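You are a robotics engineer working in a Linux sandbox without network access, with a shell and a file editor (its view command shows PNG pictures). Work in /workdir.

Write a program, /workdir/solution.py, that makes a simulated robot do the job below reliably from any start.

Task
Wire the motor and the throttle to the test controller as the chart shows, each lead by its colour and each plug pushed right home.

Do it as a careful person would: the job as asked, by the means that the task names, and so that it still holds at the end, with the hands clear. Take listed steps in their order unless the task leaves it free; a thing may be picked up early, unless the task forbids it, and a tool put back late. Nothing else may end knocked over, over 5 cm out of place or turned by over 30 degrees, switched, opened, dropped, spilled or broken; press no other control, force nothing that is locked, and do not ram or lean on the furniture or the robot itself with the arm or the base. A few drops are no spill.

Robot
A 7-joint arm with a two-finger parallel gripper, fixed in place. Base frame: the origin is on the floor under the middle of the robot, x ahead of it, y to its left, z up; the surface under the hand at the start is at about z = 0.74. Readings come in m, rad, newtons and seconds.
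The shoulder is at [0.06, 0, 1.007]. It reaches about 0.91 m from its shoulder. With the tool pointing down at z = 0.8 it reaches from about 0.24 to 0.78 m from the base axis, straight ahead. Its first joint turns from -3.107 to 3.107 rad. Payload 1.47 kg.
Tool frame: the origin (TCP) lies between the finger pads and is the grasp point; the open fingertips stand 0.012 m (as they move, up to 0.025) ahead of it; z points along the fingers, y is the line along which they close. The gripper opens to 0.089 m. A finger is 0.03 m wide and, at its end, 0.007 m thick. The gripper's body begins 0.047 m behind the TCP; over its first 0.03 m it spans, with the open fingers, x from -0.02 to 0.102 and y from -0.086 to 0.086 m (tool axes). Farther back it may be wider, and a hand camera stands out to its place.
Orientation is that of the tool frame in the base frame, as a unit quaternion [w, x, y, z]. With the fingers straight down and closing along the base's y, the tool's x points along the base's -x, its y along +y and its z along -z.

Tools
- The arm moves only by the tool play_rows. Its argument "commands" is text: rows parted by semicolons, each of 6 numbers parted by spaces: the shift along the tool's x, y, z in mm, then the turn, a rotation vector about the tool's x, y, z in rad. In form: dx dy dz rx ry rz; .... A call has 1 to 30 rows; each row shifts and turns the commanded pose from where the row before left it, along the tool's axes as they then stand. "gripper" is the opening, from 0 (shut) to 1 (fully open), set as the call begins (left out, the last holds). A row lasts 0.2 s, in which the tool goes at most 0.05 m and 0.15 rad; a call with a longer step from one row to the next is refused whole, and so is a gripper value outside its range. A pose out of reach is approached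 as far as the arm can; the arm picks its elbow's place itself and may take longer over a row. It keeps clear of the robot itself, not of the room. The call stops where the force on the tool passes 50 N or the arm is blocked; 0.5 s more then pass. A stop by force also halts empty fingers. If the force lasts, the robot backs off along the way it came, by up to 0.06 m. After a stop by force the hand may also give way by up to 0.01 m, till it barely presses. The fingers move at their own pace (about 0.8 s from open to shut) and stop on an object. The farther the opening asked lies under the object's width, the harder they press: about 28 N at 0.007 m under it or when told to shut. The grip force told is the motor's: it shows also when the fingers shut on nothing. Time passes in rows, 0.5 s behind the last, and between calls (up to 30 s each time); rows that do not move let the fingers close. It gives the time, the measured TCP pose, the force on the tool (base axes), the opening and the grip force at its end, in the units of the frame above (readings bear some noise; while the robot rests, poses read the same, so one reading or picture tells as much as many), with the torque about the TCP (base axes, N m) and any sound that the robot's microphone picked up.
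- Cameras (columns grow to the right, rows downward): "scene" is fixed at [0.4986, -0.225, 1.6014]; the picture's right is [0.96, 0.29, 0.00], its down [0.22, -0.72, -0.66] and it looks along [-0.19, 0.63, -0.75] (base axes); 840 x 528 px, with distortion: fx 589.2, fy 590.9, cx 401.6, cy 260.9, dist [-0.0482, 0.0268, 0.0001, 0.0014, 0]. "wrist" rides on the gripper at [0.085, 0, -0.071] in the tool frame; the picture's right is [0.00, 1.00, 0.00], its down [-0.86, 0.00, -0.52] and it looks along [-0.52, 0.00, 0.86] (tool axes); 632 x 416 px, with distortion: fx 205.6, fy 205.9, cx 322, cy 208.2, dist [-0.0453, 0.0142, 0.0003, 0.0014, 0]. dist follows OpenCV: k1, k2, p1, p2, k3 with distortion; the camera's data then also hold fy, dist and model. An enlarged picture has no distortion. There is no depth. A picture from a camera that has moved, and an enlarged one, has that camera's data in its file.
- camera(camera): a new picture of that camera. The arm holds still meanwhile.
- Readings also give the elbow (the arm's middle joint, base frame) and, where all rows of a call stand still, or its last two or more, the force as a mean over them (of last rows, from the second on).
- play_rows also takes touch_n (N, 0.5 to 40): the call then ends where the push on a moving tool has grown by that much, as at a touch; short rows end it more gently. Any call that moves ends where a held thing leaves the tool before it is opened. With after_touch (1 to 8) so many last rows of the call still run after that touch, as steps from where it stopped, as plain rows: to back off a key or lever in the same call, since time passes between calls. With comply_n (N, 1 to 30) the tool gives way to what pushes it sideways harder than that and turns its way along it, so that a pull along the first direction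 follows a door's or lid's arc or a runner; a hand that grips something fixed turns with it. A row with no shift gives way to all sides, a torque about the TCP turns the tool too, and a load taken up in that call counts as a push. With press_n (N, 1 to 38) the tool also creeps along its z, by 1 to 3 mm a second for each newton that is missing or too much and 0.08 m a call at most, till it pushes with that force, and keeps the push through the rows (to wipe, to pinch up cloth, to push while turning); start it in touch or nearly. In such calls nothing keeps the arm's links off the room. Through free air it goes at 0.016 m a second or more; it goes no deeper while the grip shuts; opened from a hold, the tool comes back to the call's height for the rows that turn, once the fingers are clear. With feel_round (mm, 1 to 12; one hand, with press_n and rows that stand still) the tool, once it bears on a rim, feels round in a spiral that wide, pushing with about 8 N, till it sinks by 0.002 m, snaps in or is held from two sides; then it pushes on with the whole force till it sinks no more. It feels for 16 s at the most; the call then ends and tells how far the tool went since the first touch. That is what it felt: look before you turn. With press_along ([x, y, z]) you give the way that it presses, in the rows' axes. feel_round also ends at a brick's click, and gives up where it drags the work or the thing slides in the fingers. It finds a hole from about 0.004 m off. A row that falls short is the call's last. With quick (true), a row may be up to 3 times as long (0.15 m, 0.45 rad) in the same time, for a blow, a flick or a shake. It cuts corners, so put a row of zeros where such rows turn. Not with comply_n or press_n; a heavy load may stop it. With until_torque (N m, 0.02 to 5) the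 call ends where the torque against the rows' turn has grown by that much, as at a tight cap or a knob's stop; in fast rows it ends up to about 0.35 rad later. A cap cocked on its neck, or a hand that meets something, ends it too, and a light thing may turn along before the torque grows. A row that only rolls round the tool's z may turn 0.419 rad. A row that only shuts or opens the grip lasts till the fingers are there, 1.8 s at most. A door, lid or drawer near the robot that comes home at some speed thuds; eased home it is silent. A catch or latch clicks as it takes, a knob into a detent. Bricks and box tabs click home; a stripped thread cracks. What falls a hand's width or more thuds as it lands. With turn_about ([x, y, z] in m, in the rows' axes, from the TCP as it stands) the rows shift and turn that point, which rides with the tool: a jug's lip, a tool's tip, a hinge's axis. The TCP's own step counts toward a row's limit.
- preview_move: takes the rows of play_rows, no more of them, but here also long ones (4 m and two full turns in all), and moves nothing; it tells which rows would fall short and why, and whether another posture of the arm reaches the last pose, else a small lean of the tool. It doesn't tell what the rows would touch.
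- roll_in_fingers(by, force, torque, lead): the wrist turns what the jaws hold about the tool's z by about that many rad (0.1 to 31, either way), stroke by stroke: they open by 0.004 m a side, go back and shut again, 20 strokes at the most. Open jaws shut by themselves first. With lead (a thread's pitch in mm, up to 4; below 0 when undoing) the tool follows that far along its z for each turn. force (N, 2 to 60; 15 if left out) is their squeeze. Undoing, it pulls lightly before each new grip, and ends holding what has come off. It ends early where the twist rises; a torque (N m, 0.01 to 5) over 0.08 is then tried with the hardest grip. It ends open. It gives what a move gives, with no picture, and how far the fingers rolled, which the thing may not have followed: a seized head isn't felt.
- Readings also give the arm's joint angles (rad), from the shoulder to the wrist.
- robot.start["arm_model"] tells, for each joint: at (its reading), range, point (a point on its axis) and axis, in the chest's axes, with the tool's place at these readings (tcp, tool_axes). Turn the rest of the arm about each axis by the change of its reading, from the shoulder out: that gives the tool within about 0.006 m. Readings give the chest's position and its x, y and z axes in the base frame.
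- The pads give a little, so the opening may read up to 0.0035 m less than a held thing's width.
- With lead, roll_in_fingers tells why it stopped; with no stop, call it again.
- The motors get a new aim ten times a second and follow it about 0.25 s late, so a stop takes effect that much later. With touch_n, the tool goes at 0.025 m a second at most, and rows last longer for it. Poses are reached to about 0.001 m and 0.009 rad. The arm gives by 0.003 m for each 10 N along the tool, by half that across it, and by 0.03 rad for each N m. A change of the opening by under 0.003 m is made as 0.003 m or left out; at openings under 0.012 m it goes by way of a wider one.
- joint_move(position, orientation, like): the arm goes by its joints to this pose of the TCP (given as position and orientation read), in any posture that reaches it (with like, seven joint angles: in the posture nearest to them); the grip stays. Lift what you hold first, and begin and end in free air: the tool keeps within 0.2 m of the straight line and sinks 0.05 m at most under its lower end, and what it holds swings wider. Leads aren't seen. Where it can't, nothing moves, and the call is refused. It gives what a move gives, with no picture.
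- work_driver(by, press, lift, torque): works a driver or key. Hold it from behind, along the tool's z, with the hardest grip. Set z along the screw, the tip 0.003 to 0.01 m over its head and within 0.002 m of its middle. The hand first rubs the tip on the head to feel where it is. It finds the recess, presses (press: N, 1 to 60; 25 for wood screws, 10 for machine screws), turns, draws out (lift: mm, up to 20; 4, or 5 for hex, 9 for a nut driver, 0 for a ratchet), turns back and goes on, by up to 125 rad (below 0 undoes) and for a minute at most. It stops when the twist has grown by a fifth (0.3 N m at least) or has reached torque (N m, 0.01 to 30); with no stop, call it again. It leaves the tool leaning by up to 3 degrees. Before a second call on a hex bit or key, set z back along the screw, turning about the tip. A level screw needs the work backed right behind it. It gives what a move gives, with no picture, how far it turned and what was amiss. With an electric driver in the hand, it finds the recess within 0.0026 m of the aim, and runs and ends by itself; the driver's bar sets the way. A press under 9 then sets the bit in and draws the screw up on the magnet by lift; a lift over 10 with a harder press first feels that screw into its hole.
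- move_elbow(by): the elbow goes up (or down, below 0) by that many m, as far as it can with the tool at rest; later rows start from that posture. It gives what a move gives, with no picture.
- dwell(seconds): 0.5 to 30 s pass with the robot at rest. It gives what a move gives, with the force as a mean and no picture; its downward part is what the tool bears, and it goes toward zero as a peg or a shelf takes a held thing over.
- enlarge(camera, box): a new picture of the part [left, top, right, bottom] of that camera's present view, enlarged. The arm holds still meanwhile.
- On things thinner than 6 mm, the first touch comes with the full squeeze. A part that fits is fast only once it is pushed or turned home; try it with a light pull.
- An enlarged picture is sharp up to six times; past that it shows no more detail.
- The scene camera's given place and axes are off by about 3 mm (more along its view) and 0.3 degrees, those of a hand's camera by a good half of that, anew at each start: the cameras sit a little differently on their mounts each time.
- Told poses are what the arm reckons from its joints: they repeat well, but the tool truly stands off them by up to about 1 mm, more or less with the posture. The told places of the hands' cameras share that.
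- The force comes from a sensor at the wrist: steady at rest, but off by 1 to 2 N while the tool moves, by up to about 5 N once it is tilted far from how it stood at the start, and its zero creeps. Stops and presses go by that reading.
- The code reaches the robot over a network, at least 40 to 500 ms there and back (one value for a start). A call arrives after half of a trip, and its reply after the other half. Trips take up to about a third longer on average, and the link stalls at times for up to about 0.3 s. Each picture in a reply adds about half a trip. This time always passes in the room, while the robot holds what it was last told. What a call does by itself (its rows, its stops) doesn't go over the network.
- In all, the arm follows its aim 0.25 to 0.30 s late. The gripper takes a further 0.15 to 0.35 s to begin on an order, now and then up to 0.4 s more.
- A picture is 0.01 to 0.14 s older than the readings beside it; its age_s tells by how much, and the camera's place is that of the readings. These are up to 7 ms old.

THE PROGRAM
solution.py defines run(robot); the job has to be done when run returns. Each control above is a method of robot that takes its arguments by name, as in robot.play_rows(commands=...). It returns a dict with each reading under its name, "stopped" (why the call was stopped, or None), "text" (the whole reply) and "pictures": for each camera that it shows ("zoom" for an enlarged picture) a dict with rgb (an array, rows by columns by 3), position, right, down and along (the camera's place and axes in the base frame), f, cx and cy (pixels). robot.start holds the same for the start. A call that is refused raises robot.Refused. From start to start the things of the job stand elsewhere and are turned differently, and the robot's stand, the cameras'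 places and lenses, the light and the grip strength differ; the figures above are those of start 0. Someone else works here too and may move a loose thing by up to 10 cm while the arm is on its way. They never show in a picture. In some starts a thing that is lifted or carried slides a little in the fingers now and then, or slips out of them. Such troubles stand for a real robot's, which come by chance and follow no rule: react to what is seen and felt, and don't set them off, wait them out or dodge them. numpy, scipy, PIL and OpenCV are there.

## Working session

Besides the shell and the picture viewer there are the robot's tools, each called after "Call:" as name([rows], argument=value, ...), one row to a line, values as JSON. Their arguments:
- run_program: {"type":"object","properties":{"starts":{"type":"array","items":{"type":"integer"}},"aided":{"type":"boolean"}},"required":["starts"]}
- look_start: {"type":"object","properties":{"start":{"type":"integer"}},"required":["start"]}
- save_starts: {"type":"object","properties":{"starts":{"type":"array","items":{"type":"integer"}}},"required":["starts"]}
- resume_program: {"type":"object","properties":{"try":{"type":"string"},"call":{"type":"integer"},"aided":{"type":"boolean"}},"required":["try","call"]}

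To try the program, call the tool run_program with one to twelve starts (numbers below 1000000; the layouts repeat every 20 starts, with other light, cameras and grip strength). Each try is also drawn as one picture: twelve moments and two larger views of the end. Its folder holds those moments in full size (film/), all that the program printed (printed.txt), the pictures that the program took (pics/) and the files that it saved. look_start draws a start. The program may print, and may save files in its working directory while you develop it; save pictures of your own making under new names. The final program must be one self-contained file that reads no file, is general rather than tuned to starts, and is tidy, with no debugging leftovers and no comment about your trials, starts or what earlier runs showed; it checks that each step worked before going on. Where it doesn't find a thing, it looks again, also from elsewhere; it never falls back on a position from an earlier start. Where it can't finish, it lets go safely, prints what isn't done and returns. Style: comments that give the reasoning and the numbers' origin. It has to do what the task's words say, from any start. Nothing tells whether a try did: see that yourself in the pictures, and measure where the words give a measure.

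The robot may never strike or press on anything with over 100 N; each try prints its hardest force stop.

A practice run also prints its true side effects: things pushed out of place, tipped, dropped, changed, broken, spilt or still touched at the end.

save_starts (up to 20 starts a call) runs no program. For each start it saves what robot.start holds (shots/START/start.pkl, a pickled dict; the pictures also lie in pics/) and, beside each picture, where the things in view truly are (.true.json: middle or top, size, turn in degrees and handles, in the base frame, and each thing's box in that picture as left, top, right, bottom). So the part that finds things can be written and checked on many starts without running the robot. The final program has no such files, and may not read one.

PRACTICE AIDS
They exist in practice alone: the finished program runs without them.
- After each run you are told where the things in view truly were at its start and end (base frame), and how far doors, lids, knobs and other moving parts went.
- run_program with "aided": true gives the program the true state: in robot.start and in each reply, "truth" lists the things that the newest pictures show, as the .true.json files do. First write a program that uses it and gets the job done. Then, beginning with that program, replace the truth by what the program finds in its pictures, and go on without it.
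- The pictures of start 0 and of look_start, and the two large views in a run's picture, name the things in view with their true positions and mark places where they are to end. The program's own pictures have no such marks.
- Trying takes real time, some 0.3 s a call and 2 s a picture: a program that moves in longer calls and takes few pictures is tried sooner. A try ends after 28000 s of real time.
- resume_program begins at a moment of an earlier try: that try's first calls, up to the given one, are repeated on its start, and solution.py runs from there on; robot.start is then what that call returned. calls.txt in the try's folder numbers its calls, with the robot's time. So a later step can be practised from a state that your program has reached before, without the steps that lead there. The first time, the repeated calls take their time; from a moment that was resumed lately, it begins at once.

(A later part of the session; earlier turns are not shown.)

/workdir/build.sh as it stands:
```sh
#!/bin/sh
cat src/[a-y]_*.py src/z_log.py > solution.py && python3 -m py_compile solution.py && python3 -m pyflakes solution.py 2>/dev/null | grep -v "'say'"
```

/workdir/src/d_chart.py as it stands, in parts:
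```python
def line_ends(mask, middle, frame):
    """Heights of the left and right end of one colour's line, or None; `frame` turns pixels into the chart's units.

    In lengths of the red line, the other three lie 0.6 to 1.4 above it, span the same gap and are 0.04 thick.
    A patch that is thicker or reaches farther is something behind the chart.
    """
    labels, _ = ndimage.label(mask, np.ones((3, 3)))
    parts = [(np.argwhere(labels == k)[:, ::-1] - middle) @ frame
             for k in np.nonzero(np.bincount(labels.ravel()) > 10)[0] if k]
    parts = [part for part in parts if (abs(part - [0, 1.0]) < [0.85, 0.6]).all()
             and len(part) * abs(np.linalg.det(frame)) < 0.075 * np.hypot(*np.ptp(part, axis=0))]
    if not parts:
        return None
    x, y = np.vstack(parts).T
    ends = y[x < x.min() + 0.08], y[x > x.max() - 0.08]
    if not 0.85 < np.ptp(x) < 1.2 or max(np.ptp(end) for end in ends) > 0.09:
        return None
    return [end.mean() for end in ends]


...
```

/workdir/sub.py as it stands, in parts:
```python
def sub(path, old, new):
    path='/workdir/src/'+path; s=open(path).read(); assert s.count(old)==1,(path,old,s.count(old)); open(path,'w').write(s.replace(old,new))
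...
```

```bash
cd /workdir && cat src/i_work.py src/z_log.py
```

```text
GIVE = 0.00045       # m that the arm gives for each newton of a level push, measured against a seated plug
PUSH_N = 42          # plugs need up to about 35 N, and the robot stops by itself at 50 N
# Where the pin is aimed, right of and above the socket as seen. It finds the hole from about 1.5 mm off.
AIMS = [(0, 0), (0, 0.002), (0, -0.002), (0.002, 0), (-0.002, 0)]


class Job(Planner):
    """Plugs the leads in."""

    def __init__(self, robot):
        super().__init__(robot)
        self.held = None
        self.grey = None
        self.confirmed = set()

    # ---- Taking and carrying a plug ----

    def look_closely(self, grasp, point):
        """A sight from straight above a point, with the hand drawn back from its grasp so as not to hide it."""
        pose = grasp.shifted(UP * 0.055 - heading(grasp.yaw) * 0.035)
        while self.room(pose) < 0.004:
            pose = pose.shifted(UP * 0.01)
        self.travel(pose, GRIP_OPENING)
        self.arm.rest()
        sight = self.sight(point, 3)
        self.grey = sight.grey
        return sight

    def measure_lying(self, plug, grasp):
        """The plug as it lies now (somebody may have moved it), and whether a cord lies where the fingers go."""
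        sight = self.look_closely(grasp, plug.at)
        near = [found for found in sight.plugs(plug.colour) if np.linalg.norm(found.at - plug.at) < 0.02]
        if not near:
            raise Trouble("the %s plug isn't where it was seen" % plug.colour)
        fit = fit_lying(sight.view, near[0], sight.grey)
        say("lying", plug.colour, self.row.local(fit.at).round(4), np.degrees(turn_vector(turn(-UP * self.row.yaw) @ fit.axes)).round(1), round(near[0].support, 2), round(fit.support, 2), round(fit.filled, 2), sight.cover(fit))
        best = fit if fit.support > 0.55 else near[0]
        plug = self.plug_on_bench(plug.colour, best.at, best.yaw)
        plug.under = sight.cover(best)
        beside = plug.points(corners(np.arange(-0.028, 0.017, 0.002), np.arange(-0.021, 0.022, 0.002), (-0.005,)))
        return plug, (sight.read(sight.others(plug.colour), beside) > 0.5).sum() > 4

    def descend(self, pose, width):
        """Down to a pose, feeling the last 18 mm; returns how far above it the fingers were stopped."""
        arm = self.arm
        self.travel(pose.shifted(UP * 0.018), width)
        arm.settle(pose.shifted(UP * 0.018))
        self.among_leads = True
        if arm.go(pose, step=0.003, touch_n=2.5):
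            arm.shift(UP * 0.0007)
        return arm.at[2] - pose.at[2]

    def take(self, plug, grasp, crowded):
        """Grips and lifts a plug. Beside a cord the fingertips stay 4.3 mm up, so that they close above it."""
        arm, over_cord = self.arm, grasp.shifted(UP * 0.004)
        self.awkward.append((plug.colour, plug.at))
        self.descend(over_cord if crowded else grasp, GRIP_OPENING)
        if arm.at[2] > grasp.at[2] + 0.007:
            raise Trouble("something lies beside the %s plug" % plug.colour)
        arm.grip(0)
        if arm.width > 0.016 and arm.at[2] < grasp.at[2] + 0.003:
            arm.grip(GRIP_OPENING)
            arm.go(over_cord)
            arm.grip(0)
        say("width", arm.width, "crowded", crowded, "height", round(arm.at[2] - grasp.at[2], 4))
        if not 0.011 < arm.width < 0.016:
            raise Trouble("the fingers didn't close on the %s plug alone" % plug.colour)
        # The pads have centred the plug and squared it to themselves.
        facing = 0 if np.cos(plug.yaw - grasp.yaw) > 0 else np.pi
        self.held = Plug(plug.colour, (plug.at - arm.at) @ arm.axes * [1, 0, 1],
                         arm.axes.T @ turn(UP * (arm.pose.yaw + facing)))
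        marked = self.awkward.pop()
        self.carry(arm.pose.shifted(UP * (CARRY_H - BODY[2])))
        # A cord that has come between the fingers above the plug would be carried off with it. It hides a sixth.
        if self.measure_held() < 0.87:
            self.awkward.append(marked)
            raise Trouble("a cord lies over the %s plug" % plug.colour)

    def carry(self, *poses):
        """Moves the held plug, and stops before a snagged cord could pull another plug out."""
        arm = self.arm
        stopped = arm.go(*poses, step=0.01, touch_n=SNAG_N)
        if arm.width < 0.011:
            colour, self.held = self.held.colour, None
            raise Trouble("the %s plug slipped out of the fingers" % colour)
        if np.linalg.norm(arm.at - poses[-1].at) > 0.005:
            say("carry", stopped)
            raise Trouble("the %s lead couldn't be carried on" % self.held.colour)

    def measure_held(self):
        """Finds how the plug sits between the pads; returns the share of its top that no other lead hides."""
        arm = self.arm
        guess = self.held.carried_by(arm.at, arm.axes)
        view = arm.look(guess.points([0.004, 0, 0]), 4.5)
        fit = fit_held(view, guess, self.grey)
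        change = fit.seen_from(guess.at, guess.axes)
        say("held", (change.at * 1000).round(1), np.degrees(turn_vector(change.axes)).round(1), round(fit.support, 2), round(fit.filled, 2))
        if fit.support < 0.45 or fit.filled < 0.5:
            raise Trouble("the %s plug doesn't show clearly in the fingers" % guess.colour)
        self.held = fit.seen_from(arm.at, arm.axes)
        top = fit.points(corners(np.linspace(-0.012, 0.012, 13), np.linspace(-0.0045, 0.0045, 6), (BODY[2],)))
        shares = {colour: np.nan_to_num(view.sample(top, own_colour(view, colour, self.grey))).mean() for colour in TINT}
        say("own top", round(shares.get(fit.colour, 1 - sum(shares.values())), 2))
        # Between the fingers a white plug is in deep shadow, so it is judged by the lack of colour.
        return shares.get(fit.colour, 1 - sum(shares.values()))

    def way_to(self, goal, lanes):
        """Level corners of a way for the held plug: out to a lane along the row, turning there, and in again."""
        start, outline = self.arm.pose, self.held.points(corners((-0.023, 0.029), (-0.008, 0.008), (-0.007,)))

        def in_lane(pose, n):
            here = self.row.local(pose.at + pose.axes @ self.held.at)[1]
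            return pose.shifted(self.row.normal * min(0.0, n - here))

        def clear(pose):
            plug_room = distance_to_things(self.row.local(pose.at + outline @ pose.axes.T), self.seated).min()
            return min(self.room(pose, 0.015), plug_room - 0.002) if in_reach(pose) else -1.0

        ways = [[in_lane(start, n), in_lane(goal, n), goal] for n in lanes]
        rooms = []
        for way in ways:
            rooms.append(min(clear(pose) for a, b in zip([start] + way, way) for pose in a.toward(b, 0.01)))
            if rooms[-1] > min(0.004, clear(start) - 0.0005, clear(goal) - 0.0005):
                return way
        if max(rooms) < -0.002:
            raise Trouble("there is no free way for the %s plug" % self.held.colour)
        return ways[int(np.argmax(rooms))]

    def let_go(self, height=0.09):
        """Lowers a held plug until it touches, opens the fingers a little and rises straight out of the leads."""
        arm = self.arm
        if self.held is not None and arm.width > 0.011:
            now = self.held.carried_by(arm.at, arm.axes)
            s, n, h = self.row.local(now.at)
            back = max(0.0, n + 0.10) if abs(s) < 0.33 and h > 0.02 else 0.0
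            low = arm.pose.shifted(UP * (BODY[2] + 0.002 - h) - self.row.normal * back)
            while self.room(low) < 0 and low.at[2] < arm.at[2]:
                low = low.shifted(UP * 0.004)
            if back > 0.002:
                arm.shift(-self.row.normal * back, step=0.01, touch_n=SNAG_N)
            arm.shift(UP * (low.at[2] - arm.at[2]), step=0.005, touch_n=3)
        self.held = None
        if arm.width < GRIP_OPENING - 0.004:
            arm.grip(GRIP_OPENING if arm.width > 0.008 else CORD_OPENING)
        self.rise(height)

    def leave_socket(self, width):
        """Opens the fingers and backs off first, as a push may have brought their tips up to the panel."""
        self.held = None
        self.arm.grip(width)
        self.arm.shift(-self.row.normal * 0.003)
        self.rise(0.09)

    # ---- Plugging in ----

    def push(self, line, reach):
        """Pushes along the sockets' axis, at most `reach` past the start; returns (snapped, how far the hand went).

        The arm gives unequally in different directions, so a plain push would cock the plug and jam it. Instead the
        push grows by some newtons at a time, and each step also takes out the side force that the last one left.
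        Until the first touch, the steps keep the hand on the line through the point `line`.
        """
        arm, row = self.arm, self.row
        arm.rest(2)
        zero, start, ordered, arm.sounds = arm.force, arm.at, np.zeros(3), ""
        touched, last_steps = False, 0
        for _ in range(40):
            force, went = (arm.force - zero) @ row.axes, (arm.at - start) @ row.normal
            say("  push", round(went * 1000, 1), force.round(1), ((arm.at - line) @ row.axes * 1000)[::2].round(1), arm.sounds)
            touched |= np.linalg.norm(force) > 2.0
            last_steps += ("snap" in arm.sounds and -force[1] > 20) or -force[1] > PUSH_N - 4
            on_panel = -force[1] > 14 and went < reach[0]
            if last_steps > 2 - ("snap" in arm.sounds) or on_panel or went > reach[1] or arm.width < 0.005:
                break
            step = GIVE * force if touched else 0.7 * (line - arm.at) @ row.axes
            step[1] = GIVE * min(7, PUSH_N + force[1]) if touched else 0.0015
            ordered += row.axes @ step
            if arm.play([np.r_[row.axes @ step @ arm.axes * 1000, 0, 0, 0]]):
                return "snap" in arm.sounds, went
        # Taking back what the arm has given leaves it without force, and the plug where it is.
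        arm.play([np.r_[0.9 * (arm.at - start - ordered) @ arm.axes * 1000, 0, 0, 0]])
        say("pushed", round(went * 1000, 1), round(-force[1]), arm.sounds, "left", ((arm.force - zero) @ row.axes).round(1), "off line", ((arm.at - line) @ row.axes * 1000)[::2].round(1))
        return "snap" in arm.sounds, went

    def insert(self, step):
        """Carries the held plug to its socket and pushes it in; returns whether it was heard to snap."""
        arm, row, socket, colour = self.arm, self.row, step.socket, self.held.colour
        above, gap = UP * (CARRY_H - SOCKET_H), PIN[colour] + 0.0045
        self.carry(*self.way_to(self.home(self.held, socket, 0.032).shifted(above), self.lanes(step)))
        for right, up in AIMS:
            self.measure_held()
            if not self.fits(self.home(self.held, socket, 0.003)):
                raise Trouble("the %s plug has slid in the fingers" % colour)
            before = self.home(self.held, socket, gap).shifted(row.axes @ [right, 0, up])
            self.carry(before.shifted(-row.normal * 0.005), before)
            gap_now = gap - (arm.at - before.at) @ row.normal
            # A pin that meets the panel is stopped at once; in its hole it goes 3 mm or more before it gets tight.
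            entered = gap_now - PIN[colour] + 0.002
            snapped, went = self.push(before.at, (entered, gap_now + 0.006))
            if snapped or went > entered + 0.002:
                return snapped
            arm.shift(-row.normal * (0.032 - gap_now + went), step=0.005)
            self.carry(self.home(self.held, socket, 0.032).shifted(above))
        raise Trouble("the %s plug doesn't go into %s" % (colour, socket))

    def gap_at(self, socket, colour):
        """How far a plug stands out of a socket, seen from straight above it; None if there is none."""
        guess = self.plug_in(socket, colour)
        self.station(SOCKETS[socket], -0.035, 0.19, 20, width=GRIP_OPENING)
        fit = fit_seated(self.arm.look(guess.at, 5), guess, self.grey)
        say("seated", socket, (fit.seen_from(guess.at, guess.axes).at * 1000).round(1), round(fit.support, 2), round(fit.filled, 2))
        return -fit.seen_from(guess.at, guess.axes).at[0] if fit.support > 0.45 and fit.filled > 0.5 else None

    def push_home(self, socket, gap):
        """Pushes on the back of a plug's body with the fingers round its boot, where nothing can slide."""
        arm, row, lean = self.arm, self.row, rad(25)
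        say("push home", gap)
        front = FINGER_HALF * np.cos(lean) + FINGER_TIP * np.sin(lean)
        drop = FINGER_TIP * np.cos(lean) - FINGER_HALF * np.sin(lean)
        at = row.socket(socket) - row.normal * (gap + 2 * BODY[0] + 0.003 + front) + UP * (drop - 0.001)
        if self.descend(Pose(at, row.yaw, lean), 0.02) > 0.004:
            raise Trouble("something is in the way behind the plug in %s" % socket)
        arm.grip(0.009)
        snapped, _ = self.push(at, (0.0, gap + 0.009))
        self.leave_socket(0.02)
        return snapped

    def confirm(self, socket, colour, snapped):
        """Looks at a plug in its socket, and pushes it again unless it has snapped in and sits flush.

        The look is good to about 1 mm, and a plug that hasn't snapped in stands out by 2 mm or more.
        """
        self.seated[socket] = colour
        self.confirmed.discard(socket)
        for pushes in range(3):
            gap = self.gap_at(socket, colour)
            if gap is None:
                del self.seated[socket]
                break
            if gap < (0.0018 if snapped else 0.0012) and (snapped or pushes):
                return self.confirmed.add(socket)
            if pushes < 2:
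                snapped = self.push_home(socket, max(gap, 0.0))
        raise Trouble("the %s plug isn't home in %s" % (colour, socket))

    # ---- Clearing an awkward plug ----

    def lay_down(self, step):
        """Lays the held plug where it can be taken better, pointing toward the boxes as far as may be."""
        pose = self.plan_lay_down(self.held, step)
        say("lay", pose is not None)
        if pose is not None:
            self.carry(*self.way_to(pose.shifted(UP * (CARRY_H - BODY[2])), (0.2, -0.09, -0.12, -0.15, -0.18)))
            self.arm.go(pose, step=0.005, touch_n=3)
        self.let_go()

    def drag(self, colour, point, grasp, shift):
        """Pinches the cord and draws it over the bench, and the plug behind it."""
        arm = self.arm
        self.awkward.append((colour, point))
        sight = self.look_closely(grasp, point)
        side, offsets = grasp.axes[:, 1], np.arange(-0.012, 0.0121, 0.0005)
        strip = point + offsets[:, None, None] * side + np.linspace(-0.008, 0.008, 9)[:, None] * heading(grasp.yaw)
        profile = ndimage.gaussian_filter1d(sight.read(sight.own[colour], strip).mean(1), 2)
        say("drag", colour, self.row.local(point).round(3), (shift @ self.row.axes).round(3), round(profile.max(), 2), round(offsets[profile.argmax()], 4), round(self.seen.finger_room(colour, point, grasp.yaw), 3))
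        if profile.max() < 0.4:
            raise Trouble("the %s cord isn't where it was seen" % colour)
        grasp = grasp.shifted(side * offsets[profile.argmax()])
        self.descend(grasp.shifted(-UP * 0.002), CORD_OPENING)
        arm.grip(0)
        say("cord width", arm.width, round(arm.at[2] - grasp.at[2], 4))
        if not 0.002 < arm.width < 0.0055:
            raise Trouble("the fingers didn't close on the %s cord alone" % colour)
        start = arm.pose.shifted(UP * 0.016)
        arm.go(start, start.shifted(shift), step=0.01, touch_n=SNAG_N)
        arm.shift(-UP * 0.010, step=0.005, touch_n=3)
        self.let_go()

    # ---- The whole job ----

    def work_on(self, step):
        """Plugs one end of a lead in or, if that can't be done as it lies, shifts it."""
        plug, socket, colour = step.plug, step.socket, step.plug.colour
        say("next", colour, socket, self.row.local(plug.at).round(3), round(np.degrees(wrap(plug.yaw - self.row.yaw))), plug.under, self.is_awkward(colour, plug.at), round(plug.support, 2))
        grasp = self.direct_grasp(plug, socket) or self.any_grasp(plug)
        if grasp and not self.is_awkward(colour, plug.at):
            plug, crowded = self.measure_lying(plug, grasp)
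            step, direct = step._replace(plug=plug), self.direct_grasp(plug, socket)
            grasp = direct or self.any_grasp(plug)
            if grasp and not plug.under:
                self.take(plug, grasp, crowded)
                if not direct or not self.fits(self.home(self.held, socket, 0.002)):
                    return self.lay_down(step)
                snapped = self.insert(step)
                self.leave_socket(GRIP_OPENING)
                return self.confirm(socket, colour, snapped)
        pull = self.plan_drag(step)
        if pull is None:
            self.awkward.clear()
            raise Trouble("neither the %s plug nor its cord can be taken" % colour)
        return self.drag(colour, *pull)

    def check_all(self):
        """Looks at each socket once more, since a later cord may have tugged at an earlier plug."""
        self.rise(ALOFT_H)
        for socket, colour in sorted(self.seated.items(), key=lambda item: SOCKETS[item[0]]):
            self.confirm(socket, colour, True)

    def prepare(self):
        self.find_boxes()
        self.calibrate()
        self.measure_sockets()
        self.wiring = self.read_wiring()

    def wire(self):
        """Returns once all ten plugs have been seen to be home."""
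        # Ten plugs take ten rounds; the rest are for clearing awkward plugs and for second tries.
        for _ in range(45):
            wanted = {colour: len(self.free_sockets(colour)) for colour in self.wiring if self.free_sockets(colour)}
            socket = None
            try:
                if not wanted:
                    return self.check_all()
                self.seen = self.survey(wanted)
                step = self.next_step()
                socket = step.socket
                self.work_on(step)
            except (Trouble, self.arm.robot.Refused) as trouble:
                print("Trying again: %s." % str(trouble)[:80])
                say("TROUBLE", trouble)
                self.failures[socket] += 1
                self.let_go(ALOFT_H)
        raise Trouble("too many steps have failed")


def run(robot):
    job = Job(robot)
    try:
        try:
            job.prepare()
            job.wire()
        finally:
            job.let_go(ALOFT_H)
        print("All ten plugs are home.")
    except (Trouble, robot.Refused) as trouble:
        print("Giving up: %s." % trouble)
        print("Not seen to be wired: %s." % (", ".join(name for name in SOCKETS if name not in job.confirmed) or "none"))

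# ---- development logger ----
import pickle as _pk, time as _tm, traceback as _tb
class _Log:
    def __init__(s, r):
        s._r=r; s.start=r.start; s.Refused=r.Refused; s._f=open('out.txt','w'); s._p=open('log.pkl','wb'); s._n=0
        _pk.dump(('start',{},r.start),s._p)
    def __getattr__(s,name):
        fn=getattr(s._r,name)
        def call(**kw):
            t=_tm.time()
            try: o=fn(**kw)
            except s.Refused as e:
                _pk.dump((name,kw,str(e)),s._p); print('REFUSED',name,e,file=s._f,flush=True); raise
            s._n+=1
            _pk.dump((name,kw,o),s._p); s._p.flush()
            k={a:(b if a!='commands' else '%d rows'%(b.count(';')+1)) for a,b in kw.items()}
            if 'position' in o and name not in ('camera','enlarge'):
                known=('time_s','position','orientation','wrist_force','torque','grip_width','grasp_force','joint','elbow','chest')
                extra=' | '.join(l for l in o['text'].split('\n') if not l.startswith(known))
                print('#%d t=%.1f %s p=%s F=%s T=%s w=%.4f g=%s J=%s %s (%.1fs)'%(s._n,o['time_s'],k,o['position'],o['wrist_force'],o['torque'],o['grip_width'],o['grasp_force'],[round(j,2) for j in o['joint angles']],extra,_tm.time()-t),file=s._f,flush=True)
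            else: print('#%d %s %s %s'%(s._n,name,k,o['text'][:200] if name=='preview_move' else ''),file=s._f,flush=True)
            return o
        return call
_run=run
def run(robot):
    global say
    L=_Log(robot)
    def say(*a): print('   >',*a,file=L._f,flush=True)
    try: _run(L)
    except Exception: print(_tb.format_exc()); print(_tb.format_exc(),file=L._f,flush=True)
```

```bash
cd /workdir && cat sub.py && python3 - <<'E'
from sub import *
sub('d_chart.py','''    parts = [part for part in parts if (abs(part - [0, 1.0]) < [0.85, 0.6]).all()
''','''    parts = [part for part in parts if (abs(part - [0, 1.0]) < [0.85, 0.6]).all() and np.ptp(part[:, 0]) > 0.15
''')
E
./build.sh; time python3 tmp/c2.py 0.45; python3 tmp/c2.py 0.3
```

```text
def sub(path, old, new):
    path='/workdir/src/'+path; s=open(path).read(); assert s.count(old)==1,(path,old,s.count(old)); open(path,'w').write(s.replace(old,new))
def cut(path, start, end, new):
    path='/workdir/src/'+path; s=open(path).read(); assert s.count(start)==1,(path,start,s.count(start)); a=s.index(start); b=s.index(end,a) if end else len(s); open(path,'w').write(s[:a]+new+s[b:])
117 row none [31, 115, 116, 120, 168] row bad [(148, np.float64(5.9), np.float64(0.044))]
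chart wrong [] unread []
[[0.58 0.77 0.95]
 [0.59 0.79 0.98]] [[0.87 1.15 1.43]
 [0.84 1.11 1.39]] 0.040000000000000036
117 row none [31, 115, 116, 120, 168] row bad [(148, np.float64(5.9), np.float64(0.044))]
chart wrong [] unread []
[[0.58 0.77 0.95]
 [0.59 0.78 0.98]] [[0.86 1.14 1.43]
 [0.84 1.11 1.39]] 0.040000000000000036
real	0m9.754s
user	0m8.522s
sys	0m1.278s
```

```bash
cd /workdir && python3 - <<'E'
from sub import *
sub('d_chart.py','A patch that is thicker or reaches farther is something behind the chart.','A mere speck, or a patch that is thicker or reaches farther, is something behind the chart.')
E
./build.sh; python3 -c "import solution"
```

```text
(no output)
```

Call:
run_program(starts=[209,211,215,216,202,218,205,210,212,214,200,204])

```text
start 209: the program ran to its end; ended at 972 s after 574 calls; force stops 0; side effects: none; picture: runs/019_start209/film.png
truly, at the start (base frame, m): yellow lead middle [0.225, 0.452, 0.743]; yellow plug middle [0.32, 0.532, 0.747], turned -69.0 degrees; yellow plug middle [0.349, 0.457, 0.747], turned -69.0 degrees; green lead middle [0.21, 0.627, 0.743]; green plug middle [0.247, 0.745, 0.747], turned -36.0 degrees; green plug middle [0.312, 0.698, 0.747], turned -36.0 degrees; blue lead middle [0.364, 0.396, 0.743]; blue plug middle [0.449, 0.485, 0.747], turned -62.0 degrees; blue plug middle [0.486, 0.415, 0.747], turned -62.0 degrees; white lead middle [0.466, 0.202, 0.743]; white plug middle [0.513, 0.318, 0.747], turned -40.0 degrees; white plug middle [0.574, 0.266, 0.747], turned -40.0 degrees; red lead middle [0.676, 0.099, 0.743]; red plug middle [0.659, 0.223, 0.747], turned -11.0 degrees; red plug middle [0.737, 0.208, 0.747], turned -11.0 degrees
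truly, at the end (base frame, m): yellow lead middle [0.363, 0.481, 0.763]; yellow plug middle [0.35, 0.634, 0.78], turned -44.0 degrees; yellow plug middle [0.493, 0.491, 0.78], turned -45.0 degrees; green lead middle [0.394, 0.45, 0.764]; green plug middle [0.381, 0.603, 0.78], turned -45.0 degrees; green plug middle [0.555, 0.428, 0.78], turned -45.0 degrees; blue lead middle [0.391, 0.436, 0.757]; blue plug middle [0.412, 0.572, 0.78], turned -44.0 degrees; blue plug middle [0.524, 0.46, 0.78], turned -45.0 degrees; white lead middle [0.439, 0.394, 0.761]; white plug middle [0.444, 0.542, 0.78], turned -44.0 degrees; white plug middle [0.588, 0.399, 0.78], turned -45.0 degrees; red lead middle [0.565, 0.256, 0.76]; red plug middle [0.619, 0.368, 0.78], turned -45.0 degrees; red plug middle [0.681, 0.306, 0.78], turned -45.0 degrees; wiring chart middle [0.88, 0.552, 0.928], turned -56.0 degrees
All ten plugs are home.

start 211: the program ran to its end; ended at 1074 s after 612 calls; force stops 0; side effects: none; picture: runs/019_start211/film.png
truly, at the start (base frame, m): yellow lead middle [0.215, 0.433, 0.743]; yellow plug middle [0.229, 0.546, 0.747], turned -15.0 degrees; yellow plug middle [0.306, 0.525, 0.747], turned -15.0 degrees; green lead middle [0.103, 0.631, 0.743]; green plug middle [0.124, 0.753, 0.747], turned -29.0 degrees; green plug middle [0.194, 0.714, 0.747], turned -29.0 degrees; blue lead middle [0.249, 0.34, 0.743]; blue plug middle [0.299, 0.453, 0.747], turned -43.0 degrees; blue plug middle [0.358, 0.399, 0.747], turned -43.0 degrees; white lead middle [0.335, 0.221, 0.743]; white plug middle [0.374, 0.341, 0.747], turned -36.0 degrees; white plug middle [0.438, 0.293, 0.747], turned -36.0 degrees; red lead middle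 [0.559, 0.175, 0.743]; red plug middle [0.656, 0.255, 0.747], turned -69.0 degrees; red plug middle [0.685, 0.181, 0.747], turned -69.0 degrees
truly, at the end (base frame, m): yellow lead middle [0.198, 0.496, 0.759]; yellow plug middle [0.208, 0.634, 0.78], turned -45.0 degrees; yellow plug middle [0.352, 0.491, 0.78], turned -45.0 degrees; green lead middle [0.254, 0.449, 0.763]; green plug middle [0.239, 0.603, 0.78], turned -45.0 degrees; green plug middle [0.414, 0.429, 0.78], turned -45.0 degrees; blue lead middle [0.249, 0.436, 0.758]; blue plug middle [0.27, 0.572, 0.78], turned -44.0 degrees; blue plug middle [0.383, 0.46, 0.78], turned -45.0 degrees; white lead middle [0.297, 0.394, 0.761]; white plug middle [0.303, 0.542, 0.78], turned -45.0 degrees; white plug middle [0.446, 0.399, 0.78], turned -45.0 degrees; red lead middle [0.424, 0.256, 0.76]; red plug middle [0.478, 0.368, 0.78], turned -45.0 degrees; red plug middle [0.539, 0.306, 0.78], turned -45.0 degrees
All ten plugs are home.

start 215: the program ran to its end; ended at 1036 s after 615 calls; force stops 0; side effects: none; picture: runs/019_start215/film.png
truly, at the start (base frame, m): yellow lead middle [0.178, 0.466, 0.743]; yellow plug middle [0.265, 0.553, 0.747], turned -64.0 degrees; yellow plug middle [0.301, 0.482, 0.747], turned -64.0 degrees; green lead middle [0.129, 0.574, 0.743]; green plug middle [0.131, 0.697, 0.747], turned -20.0 degrees; green plug middle [0.206, 0.67, 0.747], turned -20.0 degrees; blue lead middle [0.268, 0.267, 0.743]; blue plug middle [0.328, 0.375, 0.747], turned -48.0 degrees; blue plug middle [0.382, 0.316, 0.747], turned -48.0 degrees; white lead middle [0.346, 0.209, 0.743]; white plug middle [0.428, 0.304, 0.747], turned -59.0 degrees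; white plug middle [0.469, 0.235, 0.747], turned -59.0 degrees; red lead middle [0.513, 0.118, 0.743]; red plug middle [0.58, 0.224, 0.747], turned -50.0 degrees; red plug middle [0.63, 0.163, 0.747], turned -50.0 degrees
truly, at the end (base frame, m): yellow lead middle [0.241, 0.451, 0.759]; yellow plug middle [0.244, 0.599, 0.78], turned -45.0 degrees; yellow plug middle [0.387, 0.455, 0.78], turned -45.0 degrees; green lead middle [0.29, 0.412, 0.764]; green plug middle [0.275, 0.568, 0.78], turned -45.0 degrees; green plug middle [0.449, 0.393, 0.78], turned -45.0 degrees; blue lead middle [0.283, 0.402, 0.759]; blue plug middle [0.306, 0.536, 0.78], turned -45.0 degrees; blue plug middle [0.418, 0.424, 0.78], turned -45.0 degrees; white lead middle [0.333, 0.358, 0.76]; white plug middle [0.338, 0.507, 0.78], turned -44.0 degrees; white plug middle [0.482, 0.363, 0.78], turned -46.0 degrees; red lead middle [0.459, 0.221, 0.76]; red plug middle [0.513, 0.333, 0.78], turned -45.0 degrees; red plug middle [0.575, 0.271, 0.78], turned -45.0 degrees
Trying again: the fingers didn't close on the green cord alone.
All ten plugs are home.

start 216: the program ran to its end; ended at 2609 s after 1323 calls; force stops 0; side effects: none; picture: runs/019_start216/film.png
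truly, at the start (base frame, m): yellow lead middle [0.162, 0.395, 0.743]; yellow plug middle [0.205, 0.511, 0.747], turned -40.0 degrees; yellow plug middle [0.267, 0.46, 0.747], turned -40.0 degrees; green lead middle [0.074, 0.623, 0.743]; green plug middle [0.143, 0.726, 0.747], turned -52.0 degrees; green plug middle [0.191, 0.662, 0.747], turned -52.0 degrees; blue lead middle [0.316, 0.309, 0.743]; blue plug middle [0.4, 0.4, 0.747], turned -62.0 degrees; blue plug middle [0.438, 0.33, 0.747], turned -62.0 degrees; white lead middle [0.465, 0.147, 0.744]; white plug middle [0.493, 0.274, 0.747], turned -24.0 degrees; white plug middle [0.561, 0.223, 0.747], turned -32.0 degrees; red lead middle [0.546, 0.094, 0.743]; red plug middle [0.62, 0.195, 0.747], turned -52.0 degrees; red plug middle [0.667, 0.132, 0.747], turned -56.0 degrees
truly, at the end (base frame, m): yellow lead middle [0.24, 0.452, 0.759]; yellow plug middle [0.244, 0.599, 0.78], turned -45.0 degrees; yellow plug middle [0.387, 0.455, 0.78], turned -45.0 degrees; green lead middle [0.294, 0.409, 0.764]; green plug middle [0.274, 0.565, 0.78], turned -41.0 degrees; green plug middle [0.449, 0.393, 0.78], turned -45.0 degrees; blue lead middle [0.282, 0.403, 0.759]; blue plug middle [0.306, 0.536, 0.78], turned -45.0 degrees; blue plug middle [0.418, 0.424, 0.78], turned -45.0 degrees; white lead middle [0.336, 0.356, 0.76]; white plug middle [0.338, 0.507, 0.78], turned -45.0 degrees; white plug middle [0.482, 0.363, 0.78], turned -45.0 degrees; red lead middle [0.46, 0.221, 0.76]; red plug middle [0.513, 0.333, 0.78], turned -45.0 degrees; red plug middle [0.575, 0.271, 0.78], turned -45.0 degrees
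Trying again: the green plug isn't home in C.
Trying again: a cord has caught on the hand.
Trying again: the green cord isn't where it was seen.
Trying again: the green cord isn't where it was seen.
Trying again: neither the green plug nor its cord can be taken.
Trying again: neither the green plug nor its cord can be taken.
Trying again: neither the green plug nor its cord can be taken.
Trying again: neither the green plug nor its cord can be taken.
Trying again: neither the green plug nor its cord can be taken.
Trying again: neither the green plug nor its cord can be taken.
Trying again: neither the green plug nor its cord can be taken.
Trying again: neither the green plug nor its cord can be taken.
Trying again: neither the green plug nor its cord can be taken.
Trying again: neither the green plug nor its cord can be taken.
Trying again: neither the green plug nor its cord can be taken.
Trying again: neither the green plug nor its cord can be taken.
Trying again: neither the green plug nor its cord can be taken.
Trying again: neither the green plug nor its cord can be taken.
Trying again: neither the green plug nor its cord can be taken.
Giving up: too many steps have failed.
Not seen to be wired: V.

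start 202: the program ran to its end; ended at 1380 s after 684 calls; force stops 0; side effects: none; picture: runs/019_start202/film.png
truly, at the start (base frame, m): yellow lead middle [0.342, 0.313, 0.744]; yellow plug middle [0.462, 0.285, 0.747], turned -122.0 degrees; yellow plug middle [0.42, 0.217, 0.747], turned -122.0 degrees; green lead middle [0.436, 0.42, 0.743]; green plug middle [0.551, 0.466, 0.747], turned -87.0 degrees; green plug middle [0.555, 0.387, 0.747], turned -86.0 degrees; blue lead middle [0.386, 0.237, 0.743]; blue plug middle [0.509, 0.226, 0.747], turned -114.0 degrees; blue plug middle [0.477, 0.153, 0.747], turned -114.0 degrees; white lead middle [0.307, 0.021, 0.743]; white plug middle [0.416, 0.082, 0.747], turned -79.0 degrees; white plug middle [0.431, 0.004, 0.747], turned -79.0 degrees; red lead middle [0.381, -0.208, 0.743]; red plug middle [0.485, -0.138, 0.747], turned -74.0 degrees; red plug middle [0.507, -0.215, 0.747], turned -74.0 degrees
truly, at the end (base frame, m): yellow lead middle [0.439, 0.252, 0.761]; yellow plug middle [0.546, 0.351, 0.78], turned -90.0 degrees; yellow plug middle [0.546, 0.148, 0.78], turned -90.0 degrees; green lead middle [0.447, 0.185, 0.763]; green plug middle [0.546, 0.307, 0.78], turned -90.0 degrees; green plug middle [0.546, 0.06, 0.78], turned -90.0 degrees; blue lead middle [0.435, 0.183, 0.757]; blue plug middle [0.546, 0.263, 0.78], turned -90.0 degrees; blue plug middle [0.546, 0.104, 0.78], turned -90.0 degrees; white lead middle [0.439, 0.118, 0.761]; white plug middle [0.547, 0.219, 0.78], turned -90.0 degrees; white plug middle [0.547, 0.016, 0.78], turned -91.0 degrees; red lead middle [0.431, -0.069, 0.76]; red plug middle [0.548, -0.028, 0.78], turned -90.0 degrees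; red plug middle [0.548, -0.115, 0.78], turned -90.0 degrees; wiring chart middle [0.858, 0.006, 0.928], turned -95.0 degrees
All ten plugs are home.

start 218: the program ran to its end; ended at 971 s after 529 calls; force stops 0; side effects: none; picture: runs/019_start218/film.png
truly, at the start (base frame, m): yellow lead middle [0.394, 0.142, 0.743]; yellow plug middle [0.522, 0.174, 0.747], turned -120.0 degrees; yellow plug middle [0.482, 0.104, 0.747], turned -120.0 degrees; green lead middle [0.3, 0.229, 0.743]; green plug middle [0.423, 0.246, 0.747], turned -101.0 degrees; green plug middle [0.408, 0.168, 0.747], turned -101.0 degrees; blue lead middle [0.382, -0.042, 0.743]; blue plug middle [0.479, 0.033, 0.747], turned -68.0 degrees; blue plug middle [0.507, -0.042, 0.747], turned -74.0 degrees; white lead middle [0.341, -0.139, 0.743]; white plug middle [0.461, -0.123, 0.747], turned -103.0 degrees; white plug middle [0.454, -0.199, 0.747], turned -106.0 degrees; red lead middle [0.365, -0.303, 0.743]; red plug middle [0.491, -0.315, 0.747], turned -114.0 degrees; red plug middle [0.458, -0.388, 0.747], turned -114.0 degrees
truly, at the end (base frame, m): yellow lead middle [0.449, 0.078, 0.761]; yellow plug middle [0.546, 0.201, 0.78], turned -90.0 degrees; yellow plug middle [0.546, -0.002, 0.78], turned -91.0 degrees; green lead middle [0.446, 0.033, 0.762]; green plug middle [0.546, 0.157, 0.78], turned -90.0 degrees; green plug middle [0.546, -0.09, 0.78], turned -91.0 degrees; blue lead middle [0.435, 0.032, 0.758]; blue plug middle [0.546, 0.113, 0.78], turned -90.0 degrees; blue plug middle [0.546, -0.046, 0.78], turned -90.0 degrees; white lead middle [0.439, -0.032, 0.761]; white plug middle [0.547, 0.069, 0.78], turned -90.0 degrees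; white plug middle [0.547, -0.134, 0.78], turned -90.0 degrees; red lead middle [0.431, -0.219, 0.76]; red plug middle [0.548, -0.178, 0.78], turned -90.0 degrees; red plug middle [0.548, -0.265, 0.78], turned -90.0 degrees; wiring chart middle [0.868, -0.221, 0.928], turned -84.0 degrees
All ten plugs are home.

start 205: the program ran to its end; ended at 947 s after 532 calls; force stops 0; side effects: none; picture: runs/019_start205/film.png
truly, at the start (base frame, m): yellow lead middle [0.285, 0.357, 0.743]; yellow plug middle [0.341, 0.467, 0.747], turned -46.0 degrees; yellow plug middle [0.397, 0.41, 0.747], turned -46.0 degrees; green lead middle [0.162, 0.544, 0.743]; green plug middle [0.263, 0.616, 0.747], turned -73.0 degrees; green plug middle [0.286, 0.54, 0.747], turned -73.0 degrees; blue lead middle [0.381, 0.227, 0.743]; blue plug middle [0.456, 0.325, 0.747], turned -56.0 degrees; blue plug middle [0.501, 0.258, 0.747], turned -56.0 degrees; white lead middle [0.49, 0.194, 0.743]; white plug middle [0.591, 0.273, 0.747], turned -75.0 degrees; white plug middle [0.612, 0.196, 0.747], turned -75.0 degrees; red lead middle [0.647, 0.078, 0.743]; red plug middle [0.739, 0.164, 0.747], turned -66.0 degrees; red plug middle [0.772, 0.091, 0.747], turned -66.0 degrees
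truly, at the end (base frame, m): yellow lead middle [0.347, 0.416, 0.759]; yellow plug middle [0.35, 0.563, 0.78], turned -45.0 degrees; yellow plug middle [0.493, 0.42, 0.78], turned -45.0 degrees; green lead middle [0.396, 0.377, 0.764]; green plug middle [0.381, 0.532, 0.78], turned -45.0 degrees; green plug middle [0.555, 0.358, 0.78], turned -45.0 degrees; blue lead middle [0.389, 0.367, 0.759]; blue plug middle [0.412, 0.501, 0.78], turned -45.0 degrees; blue plug middle [0.524, 0.389, 0.78], turned -45.0 degrees; white lead middle [0.442, 0.32, 0.76]; white plug middle [0.444, 0.472, 0.78], turned -45.0 degrees; white plug middle [0.588, 0.328, 0.78], turned -45.0 degrees; red lead middle [0.565, 0.185, 0.76]; red plug middle [0.619, 0.297, 0.78], turned -45.0 degrees; red plug middle [0.681, 0.236, 0.78], turned -45.0 degrees
All ten plugs are home.

start 210: the program ran to its end; ended at 911 s after 535 calls; force stops 0; side effects: none; picture: runs/019_start210/film.png
truly, at the start (base frame, m): yellow lead middle [0.231, 0.455, 0.743]; yellow plug middle [0.315, 0.546, 0.747], turned -62.0 degrees; yellow plug middle [0.353, 0.475, 0.747], turned -62.0 degrees; green lead middle [0.095, 0.601, 0.743]; green plug middle [0.194, 0.675, 0.747], turned -72.0 degrees; green plug middle [0.218, 0.599, 0.747], turned -72.0 degrees; blue lead middle [0.367, 0.37, 0.743]; blue plug middle [0.424, 0.48, 0.747], turned -46.0 degrees; blue plug middle [0.48, 0.423, 0.747], turned -46.0 degrees; white lead middle [0.453, 0.263, 0.743]; white plug middle [0.531, 0.361, 0.747], turned -57.0 degrees; white plug middle [0.574, 0.294, 0.747], turned -57.0 degrees; red lead middle [0.514, 0.173, 0.743]; red plug middle [0.606, 0.258, 0.747], turned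 -66.0 degrees; red plug middle [0.639, 0.185, 0.747], turned -66.0 degrees
truly, at the end (base frame, m): yellow lead middle [0.312, 0.522, 0.759]; yellow plug middle [0.314, 0.669, 0.78], turned -45.0 degrees; yellow plug middle [0.458, 0.526, 0.78], turned -45.0 degrees; green lead middle [0.361, 0.481, 0.764]; green plug middle [0.345, 0.638, 0.78], turned -45.0 degrees; green plug middle [0.52, 0.464, 0.78], turned -45.0 degrees; blue lead middle [0.354, 0.472, 0.759]; blue plug middle [0.376, 0.607, 0.78], turned -45.0 degrees; blue plug middle [0.489, 0.495, 0.78], turned -45.0 degrees; white lead middle [0.404, 0.428, 0.761]; white plug middle [0.409, 0.578, 0.78], turned -45.0 degrees; white plug middle [0.552, 0.434, 0.78], turned -46.0 degrees; red lead middle [0.53, 0.292, 0.76]; red plug middle [0.584, 0.403, 0.78], turned -45.0 degrees; red plug middle [0.645, 0.342, 0.78], turned -45.0 degrees
All ten plugs are home.

start 212: the program ran to its end; ended at 1606 s after 1071 calls; force stops 0; side effects: none; picture: runs/019_start212/film.png
truly, at the start (base frame, m): yellow lead middle [0.187, 0.443, 0.744]; yellow plug middle [0.232, 0.558, 0.747], turned -39.0 degrees; yellow plug middle [0.294, 0.506, 0.747], turned -41.0 degrees; green lead middle [0.018, 0.466, 0.743]; green plug middle [0.08, 0.573, 0.747], turned -49.0 degrees; green plug middle [0.133, 0.513, 0.747], turned -49.0 degrees; blue lead middle [0.231, 0.375, 0.744]; blue plug middle [0.323, 0.455, 0.747], turned -66.0 degrees; blue plug middle [0.356, 0.383, 0.747], turned -69.0 degrees; white lead middle [0.443, 0.18, 0.743]; white plug middle [0.453, 0.3, 0.747], turned -18.0 degrees; white plug middle [0.529, 0.276, 0.747], turned -18.0 degrees; red lead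 middle [0.499, 0.057, 0.743]; red plug middle [0.493, 0.183, 0.747], turned -16.0 degrees; red plug middle [0.57, 0.161, 0.747], turned -16.0 degrees
truly, at the end (base frame, m): yellow lead middle [0.133, 0.533, 0.755]; yellow plug middle [0.208, 0.634, 0.78], turned -45.0 degrees; yellow plug middle [0.245, 0.556, 0.753], turned -57.0 degrees; green lead middle [0.256, 0.445, 0.762]; green plug middle [0.239, 0.603, 0.78], turned -44.0 degrees; green plug middle [0.414, 0.429, 0.78], turned -46.0 degrees; blue lead middle [0.237, 0.455, 0.759]; blue plug middle [0.27, 0.572, 0.78], turned -47.0 degrees; blue plug middle [0.383, 0.46, 0.78], turned -45.0 degrees; white lead middle [0.297, 0.396, 0.76]; white plug middle [0.303, 0.542, 0.78], turned -44.0 degrees; white plug middle [0.446, 0.399, 0.78], turned -45.0 degrees; red lead middle [0.424, 0.256, 0.76]; red plug middle [0.478, 0.368, 0.78], turned -45.0 degrees; red plug middle [0.539, 0.306, 0.78], turned -45.0 degrees
Trying again: neither the yellow plug nor its cord can be taken.
Trying again: neither the yellow plug nor its cord can be taken.
Trying again: neither the yellow plug nor its cord can be taken.
Trying again: neither the yellow plug nor its cord can be taken.
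Trying again: neither the yellow plug nor its cord can be taken.
Trying again: neither the yellow plug nor its cord can be taken.
Trying again: neither the yellow plug nor its cord can be taken.
Trying again: neither the yellow plug nor its cord can be taken.
Trying again: neither the yellow plug nor its cord can be taken.
Trying again: neither the yellow plug nor its cord can be taken.
Trying again: neither the yellow plug nor its cord can be taken.
Trying again: neither the yellow plug nor its cord can be taken.
Trying again: neither the yellow plug nor its cord can be taken.
Trying again: neither the yellow plug nor its cord can be taken.
Trying again: neither the yellow plug nor its cord can be taken.
Trying again: neither the yellow plug nor its cord can be taken.
Trying again: neither the yellow plug nor its cord can be taken.
Trying again: neither the yellow plug nor its cord can be taken.
Trying again: neither the yellow plug nor its cord can be taken.
Trying again: neither the yellow plug nor its cord can be taken.
Trying again: neither the yellow plug nor its cord can be taken.
Trying again: neither the yellow plug nor its cord can be taken.
Trying again: neither the yellow plug nor its cord can be taken.
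Trying again: neither the yellow plug nor its cord can be taken.
Trying again: neither the yellow plug nor its cord can be taken.
Trying again: neither the yellow plug nor its cord can be taken.
Trying again: neither the yellow plug nor its cord can be taken.
Trying again: neither the yellow plug nor its cord can be taken.
Trying again: neither the yellow plug nor its cord can be taken.
Trying again: neither the yellow plug nor its cord can be taken.
Trying again: neither the yellow plug nor its cord can be taken.
Trying again: neither the yellow plug nor its cord can be taken.
Trying again: neither the yellow plug nor its cord can be taken.
Trying again: neither the yellow plug nor its cord can be taken.
Giving up: too many steps have failed.
Not seen to be wired: A.

start 214: the program ran to its end; ended at 885 s after 533 calls; force stops 0; side effects: none; picture: runs/019_start214/film.png
truly, at the start (base frame, m): yellow lead middle [0.271, 0.322, 0.743]; yellow plug middle [0.282, 0.445, 0.747], turned -24.0 degrees; yellow plug middle [0.355, 0.413, 0.747], turned -24.0 degrees; green lead middle [0.161, 0.442, 0.743]; green plug middle [0.194, 0.561, 0.747], turned -35.0 degrees; green plug middle [0.26, 0.516, 0.747], turned -35.0 degrees; blue lead middle [0.373, 0.274, 0.743]; blue plug middle [0.461, 0.361, 0.747], turned -64.0 degrees; blue plug middle [0.496, 0.289, 0.747], turned -64.0 degrees; white lead middle [0.476, 0.174, 0.743]; white plug middle [0.55, 0.275, 0.747], turned -55.0 degrees; white plug middle [0.596, 0.209, 0.747], turned -55.0 degrees; red lead middle [0.633, -0.055, 0.743]; red plug middle [0.608, 0.069, 0.747], turned -7.0 degrees; red plug middle [0.688, 0.059, 0.747], turned -7.0 degrees
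truly, at the end (base frame, m): yellow lead middle [0.313, 0.379, 0.759]; yellow plug middle [0.314, 0.528, 0.78], turned -45.0 degrees; yellow plug middle [0.458, 0.385, 0.78], turned -45.0 degrees; green lead middle [0.361, 0.34, 0.764]; green plug middle [0.345, 0.497, 0.78], turned -45.0 degrees; green plug middle [0.52, 0.322, 0.78], turned -45.0 degrees; blue lead middle [0.355, 0.331, 0.757]; blue plug middle [0.376, 0.466, 0.78], turned -44.0 degrees; blue plug middle [0.489, 0.354, 0.78], turned -45.0 degrees; white lead middle [0.404, 0.287, 0.761]; white plug middle [0.409, 0.436, 0.78], turned -45.0 degrees; white plug middle [0.552, 0.293, 0.78], turned -45.0 degrees; red lead middle [0.53, 0.15, 0.76]; red plug middle [0.584, 0.262, 0.78], turned -45.0 degrees; red plug middle [0.646, 0.2, 0.78], turned -45.0 degrees
All ten plugs are home.

start 200: the program ran to its end; ended at 1008 s after 613 calls; force stops 0; side effects: none; picture: runs/019_start200/film.png
truly, at the start (base frame, m): yellow lead middle [0.158, 0.416, 0.743]; yellow plug middle [0.151, 0.54, 0.747], turned -16.0 degrees; yellow plug middle [0.228, 0.518, 0.747], turned -16.0 degrees; green lead middle [0.08, 0.54, 0.743]; green plug middle [0.106, 0.66, 0.747], turned -31.0 degrees; green plug middle [0.175, 0.619, 0.747], turned -31.0 degrees; blue lead middle [0.259, 0.378, 0.746]; blue plug middle [0.327, 0.479, 0.747], turned -55.0 degrees; blue plug middle [0.373, 0.414, 0.747], turned -55.0 degrees; white lead middle [0.279, 0.252, 0.743]; white plug middle [0.324, 0.369, 0.747], turned -40.0 degrees; white plug middle [0.386, 0.317, 0.747], turned -40.0 degrees; red lead middle [0.445, 0.135, 0.743]; red plug middle [0.514, 0.24, 0.747], turned -52.0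 degrees; red plug middle [0.564, 0.177, 0.747], turned -52.0 degrees
truly, at the end (base frame, m): yellow lead middle [0.169, 0.523, 0.758]; yellow plug middle [0.173, 0.669, 0.779], turned -45.0 degrees; yellow plug middle [0.316, 0.526, 0.78], turned -45.0 degrees; green lead middle [0.236, 0.478, 0.765]; green plug middle [0.204, 0.638, 0.78], turned -45.0 degrees; green plug middle [0.379, 0.464, 0.78], turned -45.0 degrees; blue lead middle [0.215, 0.473, 0.762]; blue plug middle [0.235, 0.607, 0.78], turned -44.0 degrees; blue plug middle [0.347, 0.495, 0.78], turned -45.0 degrees; white lead middle [0.262, 0.429, 0.76]; white plug middle [0.267, 0.577, 0.78], turned -44.0 degrees; white plug middle [0.411, 0.434, 0.78], turned -45.0 degrees; red lead middle [0.389, 0.291, 0.76]; red plug middle [0.442, 0.403, 0.78], turned -45.0 degrees; red plug middle [0.504, 0.342, 0.78], turned -45.0 degrees; wiring chart middle [0.583, 0.694, 0.928], turned -48.0 degrees
Trying again: something lies beside the green plug.
All ten plugs are home.

start 204: the program ran to its end; ended at 1140 s after 561 calls; force stops 0; side effects: none; picture: runs/019_start204/film.png
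truly, at the start (base frame, m): yellow lead middle [0.279, 0.489, 0.743]; yellow plug middle [0.351, 0.595, 0.747], turned -59.0 degrees; yellow plug middle [0.392, 0.526, 0.747], turned -59.0 degrees; green lead middle [0.123, 0.544, 0.743]; green plug middle [0.23, 0.606, 0.747], turned -79.0 degrees; green plug middle [0.246, 0.528, 0.747], turned -79.0 degrees; blue lead middle [0.397, 0.353, 0.743]; blue plug middle [0.476, 0.448, 0.747], turned -59.0 degrees; blue plug middle [0.518, 0.38, 0.747], turned -59.0 degrees; white lead middle [0.36, 0.273, 0.744]; white plug middle [0.444, 0.367, 0.747], turned -60.0 degrees; white plug middle [0.483, 0.297, 0.747], turned -60.0 degrees; red lead middle [0.732, 0.083, 0.743]; red plug middle [0.761, 0.206, 0.747], turned -32.0 degrees; red plug middle [0.829, 0.164, 0.747], turned -32.0 degrees
truly, at the end (base frame, m): yellow lead middle [0.352, 0.483, 0.759]; yellow plug middle [0.35, 0.634, 0.78], turned -45.0 degrees; yellow plug middle [0.493, 0.491, 0.78], turned -45.0 degrees; green lead middle [0.396, 0.446, 0.765]; green plug middle [0.381, 0.603, 0.78], turned -45.0 degrees; green plug middle [0.555, 0.429, 0.78], turned -46.0 degrees; blue lead middle [0.387, 0.439, 0.76]; blue plug middle [0.412, 0.572, 0.78], turned -45.0 degrees; blue plug middle [0.524, 0.46, 0.78], turned -45.0 degrees; white lead middle [0.438, 0.395, 0.76]; white plug middle [0.444, 0.542, 0.78], turned -45.0 degrees; white plug middle [0.588, 0.399, 0.78], turned -45.0 degrees; red lead middle [0.566, 0.256, 0.76]; red plug middle [0.619, 0.368, 0.78], turned -45.0 degrees; red plug middle [0.681, 0.306, 0.78], turned -45.0 degrees
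All ten plugs are home.
```

```bash
cd /workdir && cat order.sh show.sh && ./order.sh 019
```

```text
#!/bin/sh
# order.sh RUN : one line a try: sockets in order of work; d = drag, T = trouble, g = give way, s = snag
for d in runs/$(printf %03d $1)_start*; do s=${d##*start}; echo -n "$s: "; awk '/^   > next/{x=$4; if(x=="motor")x="MH"; printf " %s", x} /^   > drag/{printf "d"} /^   > TROUBLE/{printf "T"} /^   > give way/{printf "g"} /^   > snag/{printf "s"} /^   > lay/{printf "L"} /^   > push home/{printf "P"}' $d/out.txt; echo; done
#!/bin/sh
# show.sh RUN START [pattern] : the say-lines of a try, each with the last call number and time
awk '/^#/{n=$1; if($2 ~ /^t=/) t=$2} /^   >/{sub(/^   > /,""); print n, t, $0} /^REFUSED|Traceback|Error/{print}' runs/$(printf %03d $1)_start$2/out.txt | sed 's/np.float64//g; s/np.float32//g; s/  */ /g' | grep -E "${3:-.}" | cut -c1-${4:-200}
*: ./order.sh: line 3: printf: 019: invalid octal number
awk: fatal: cannot open file `runs/001_start*/out.txt' for reading: No such file or directory
```

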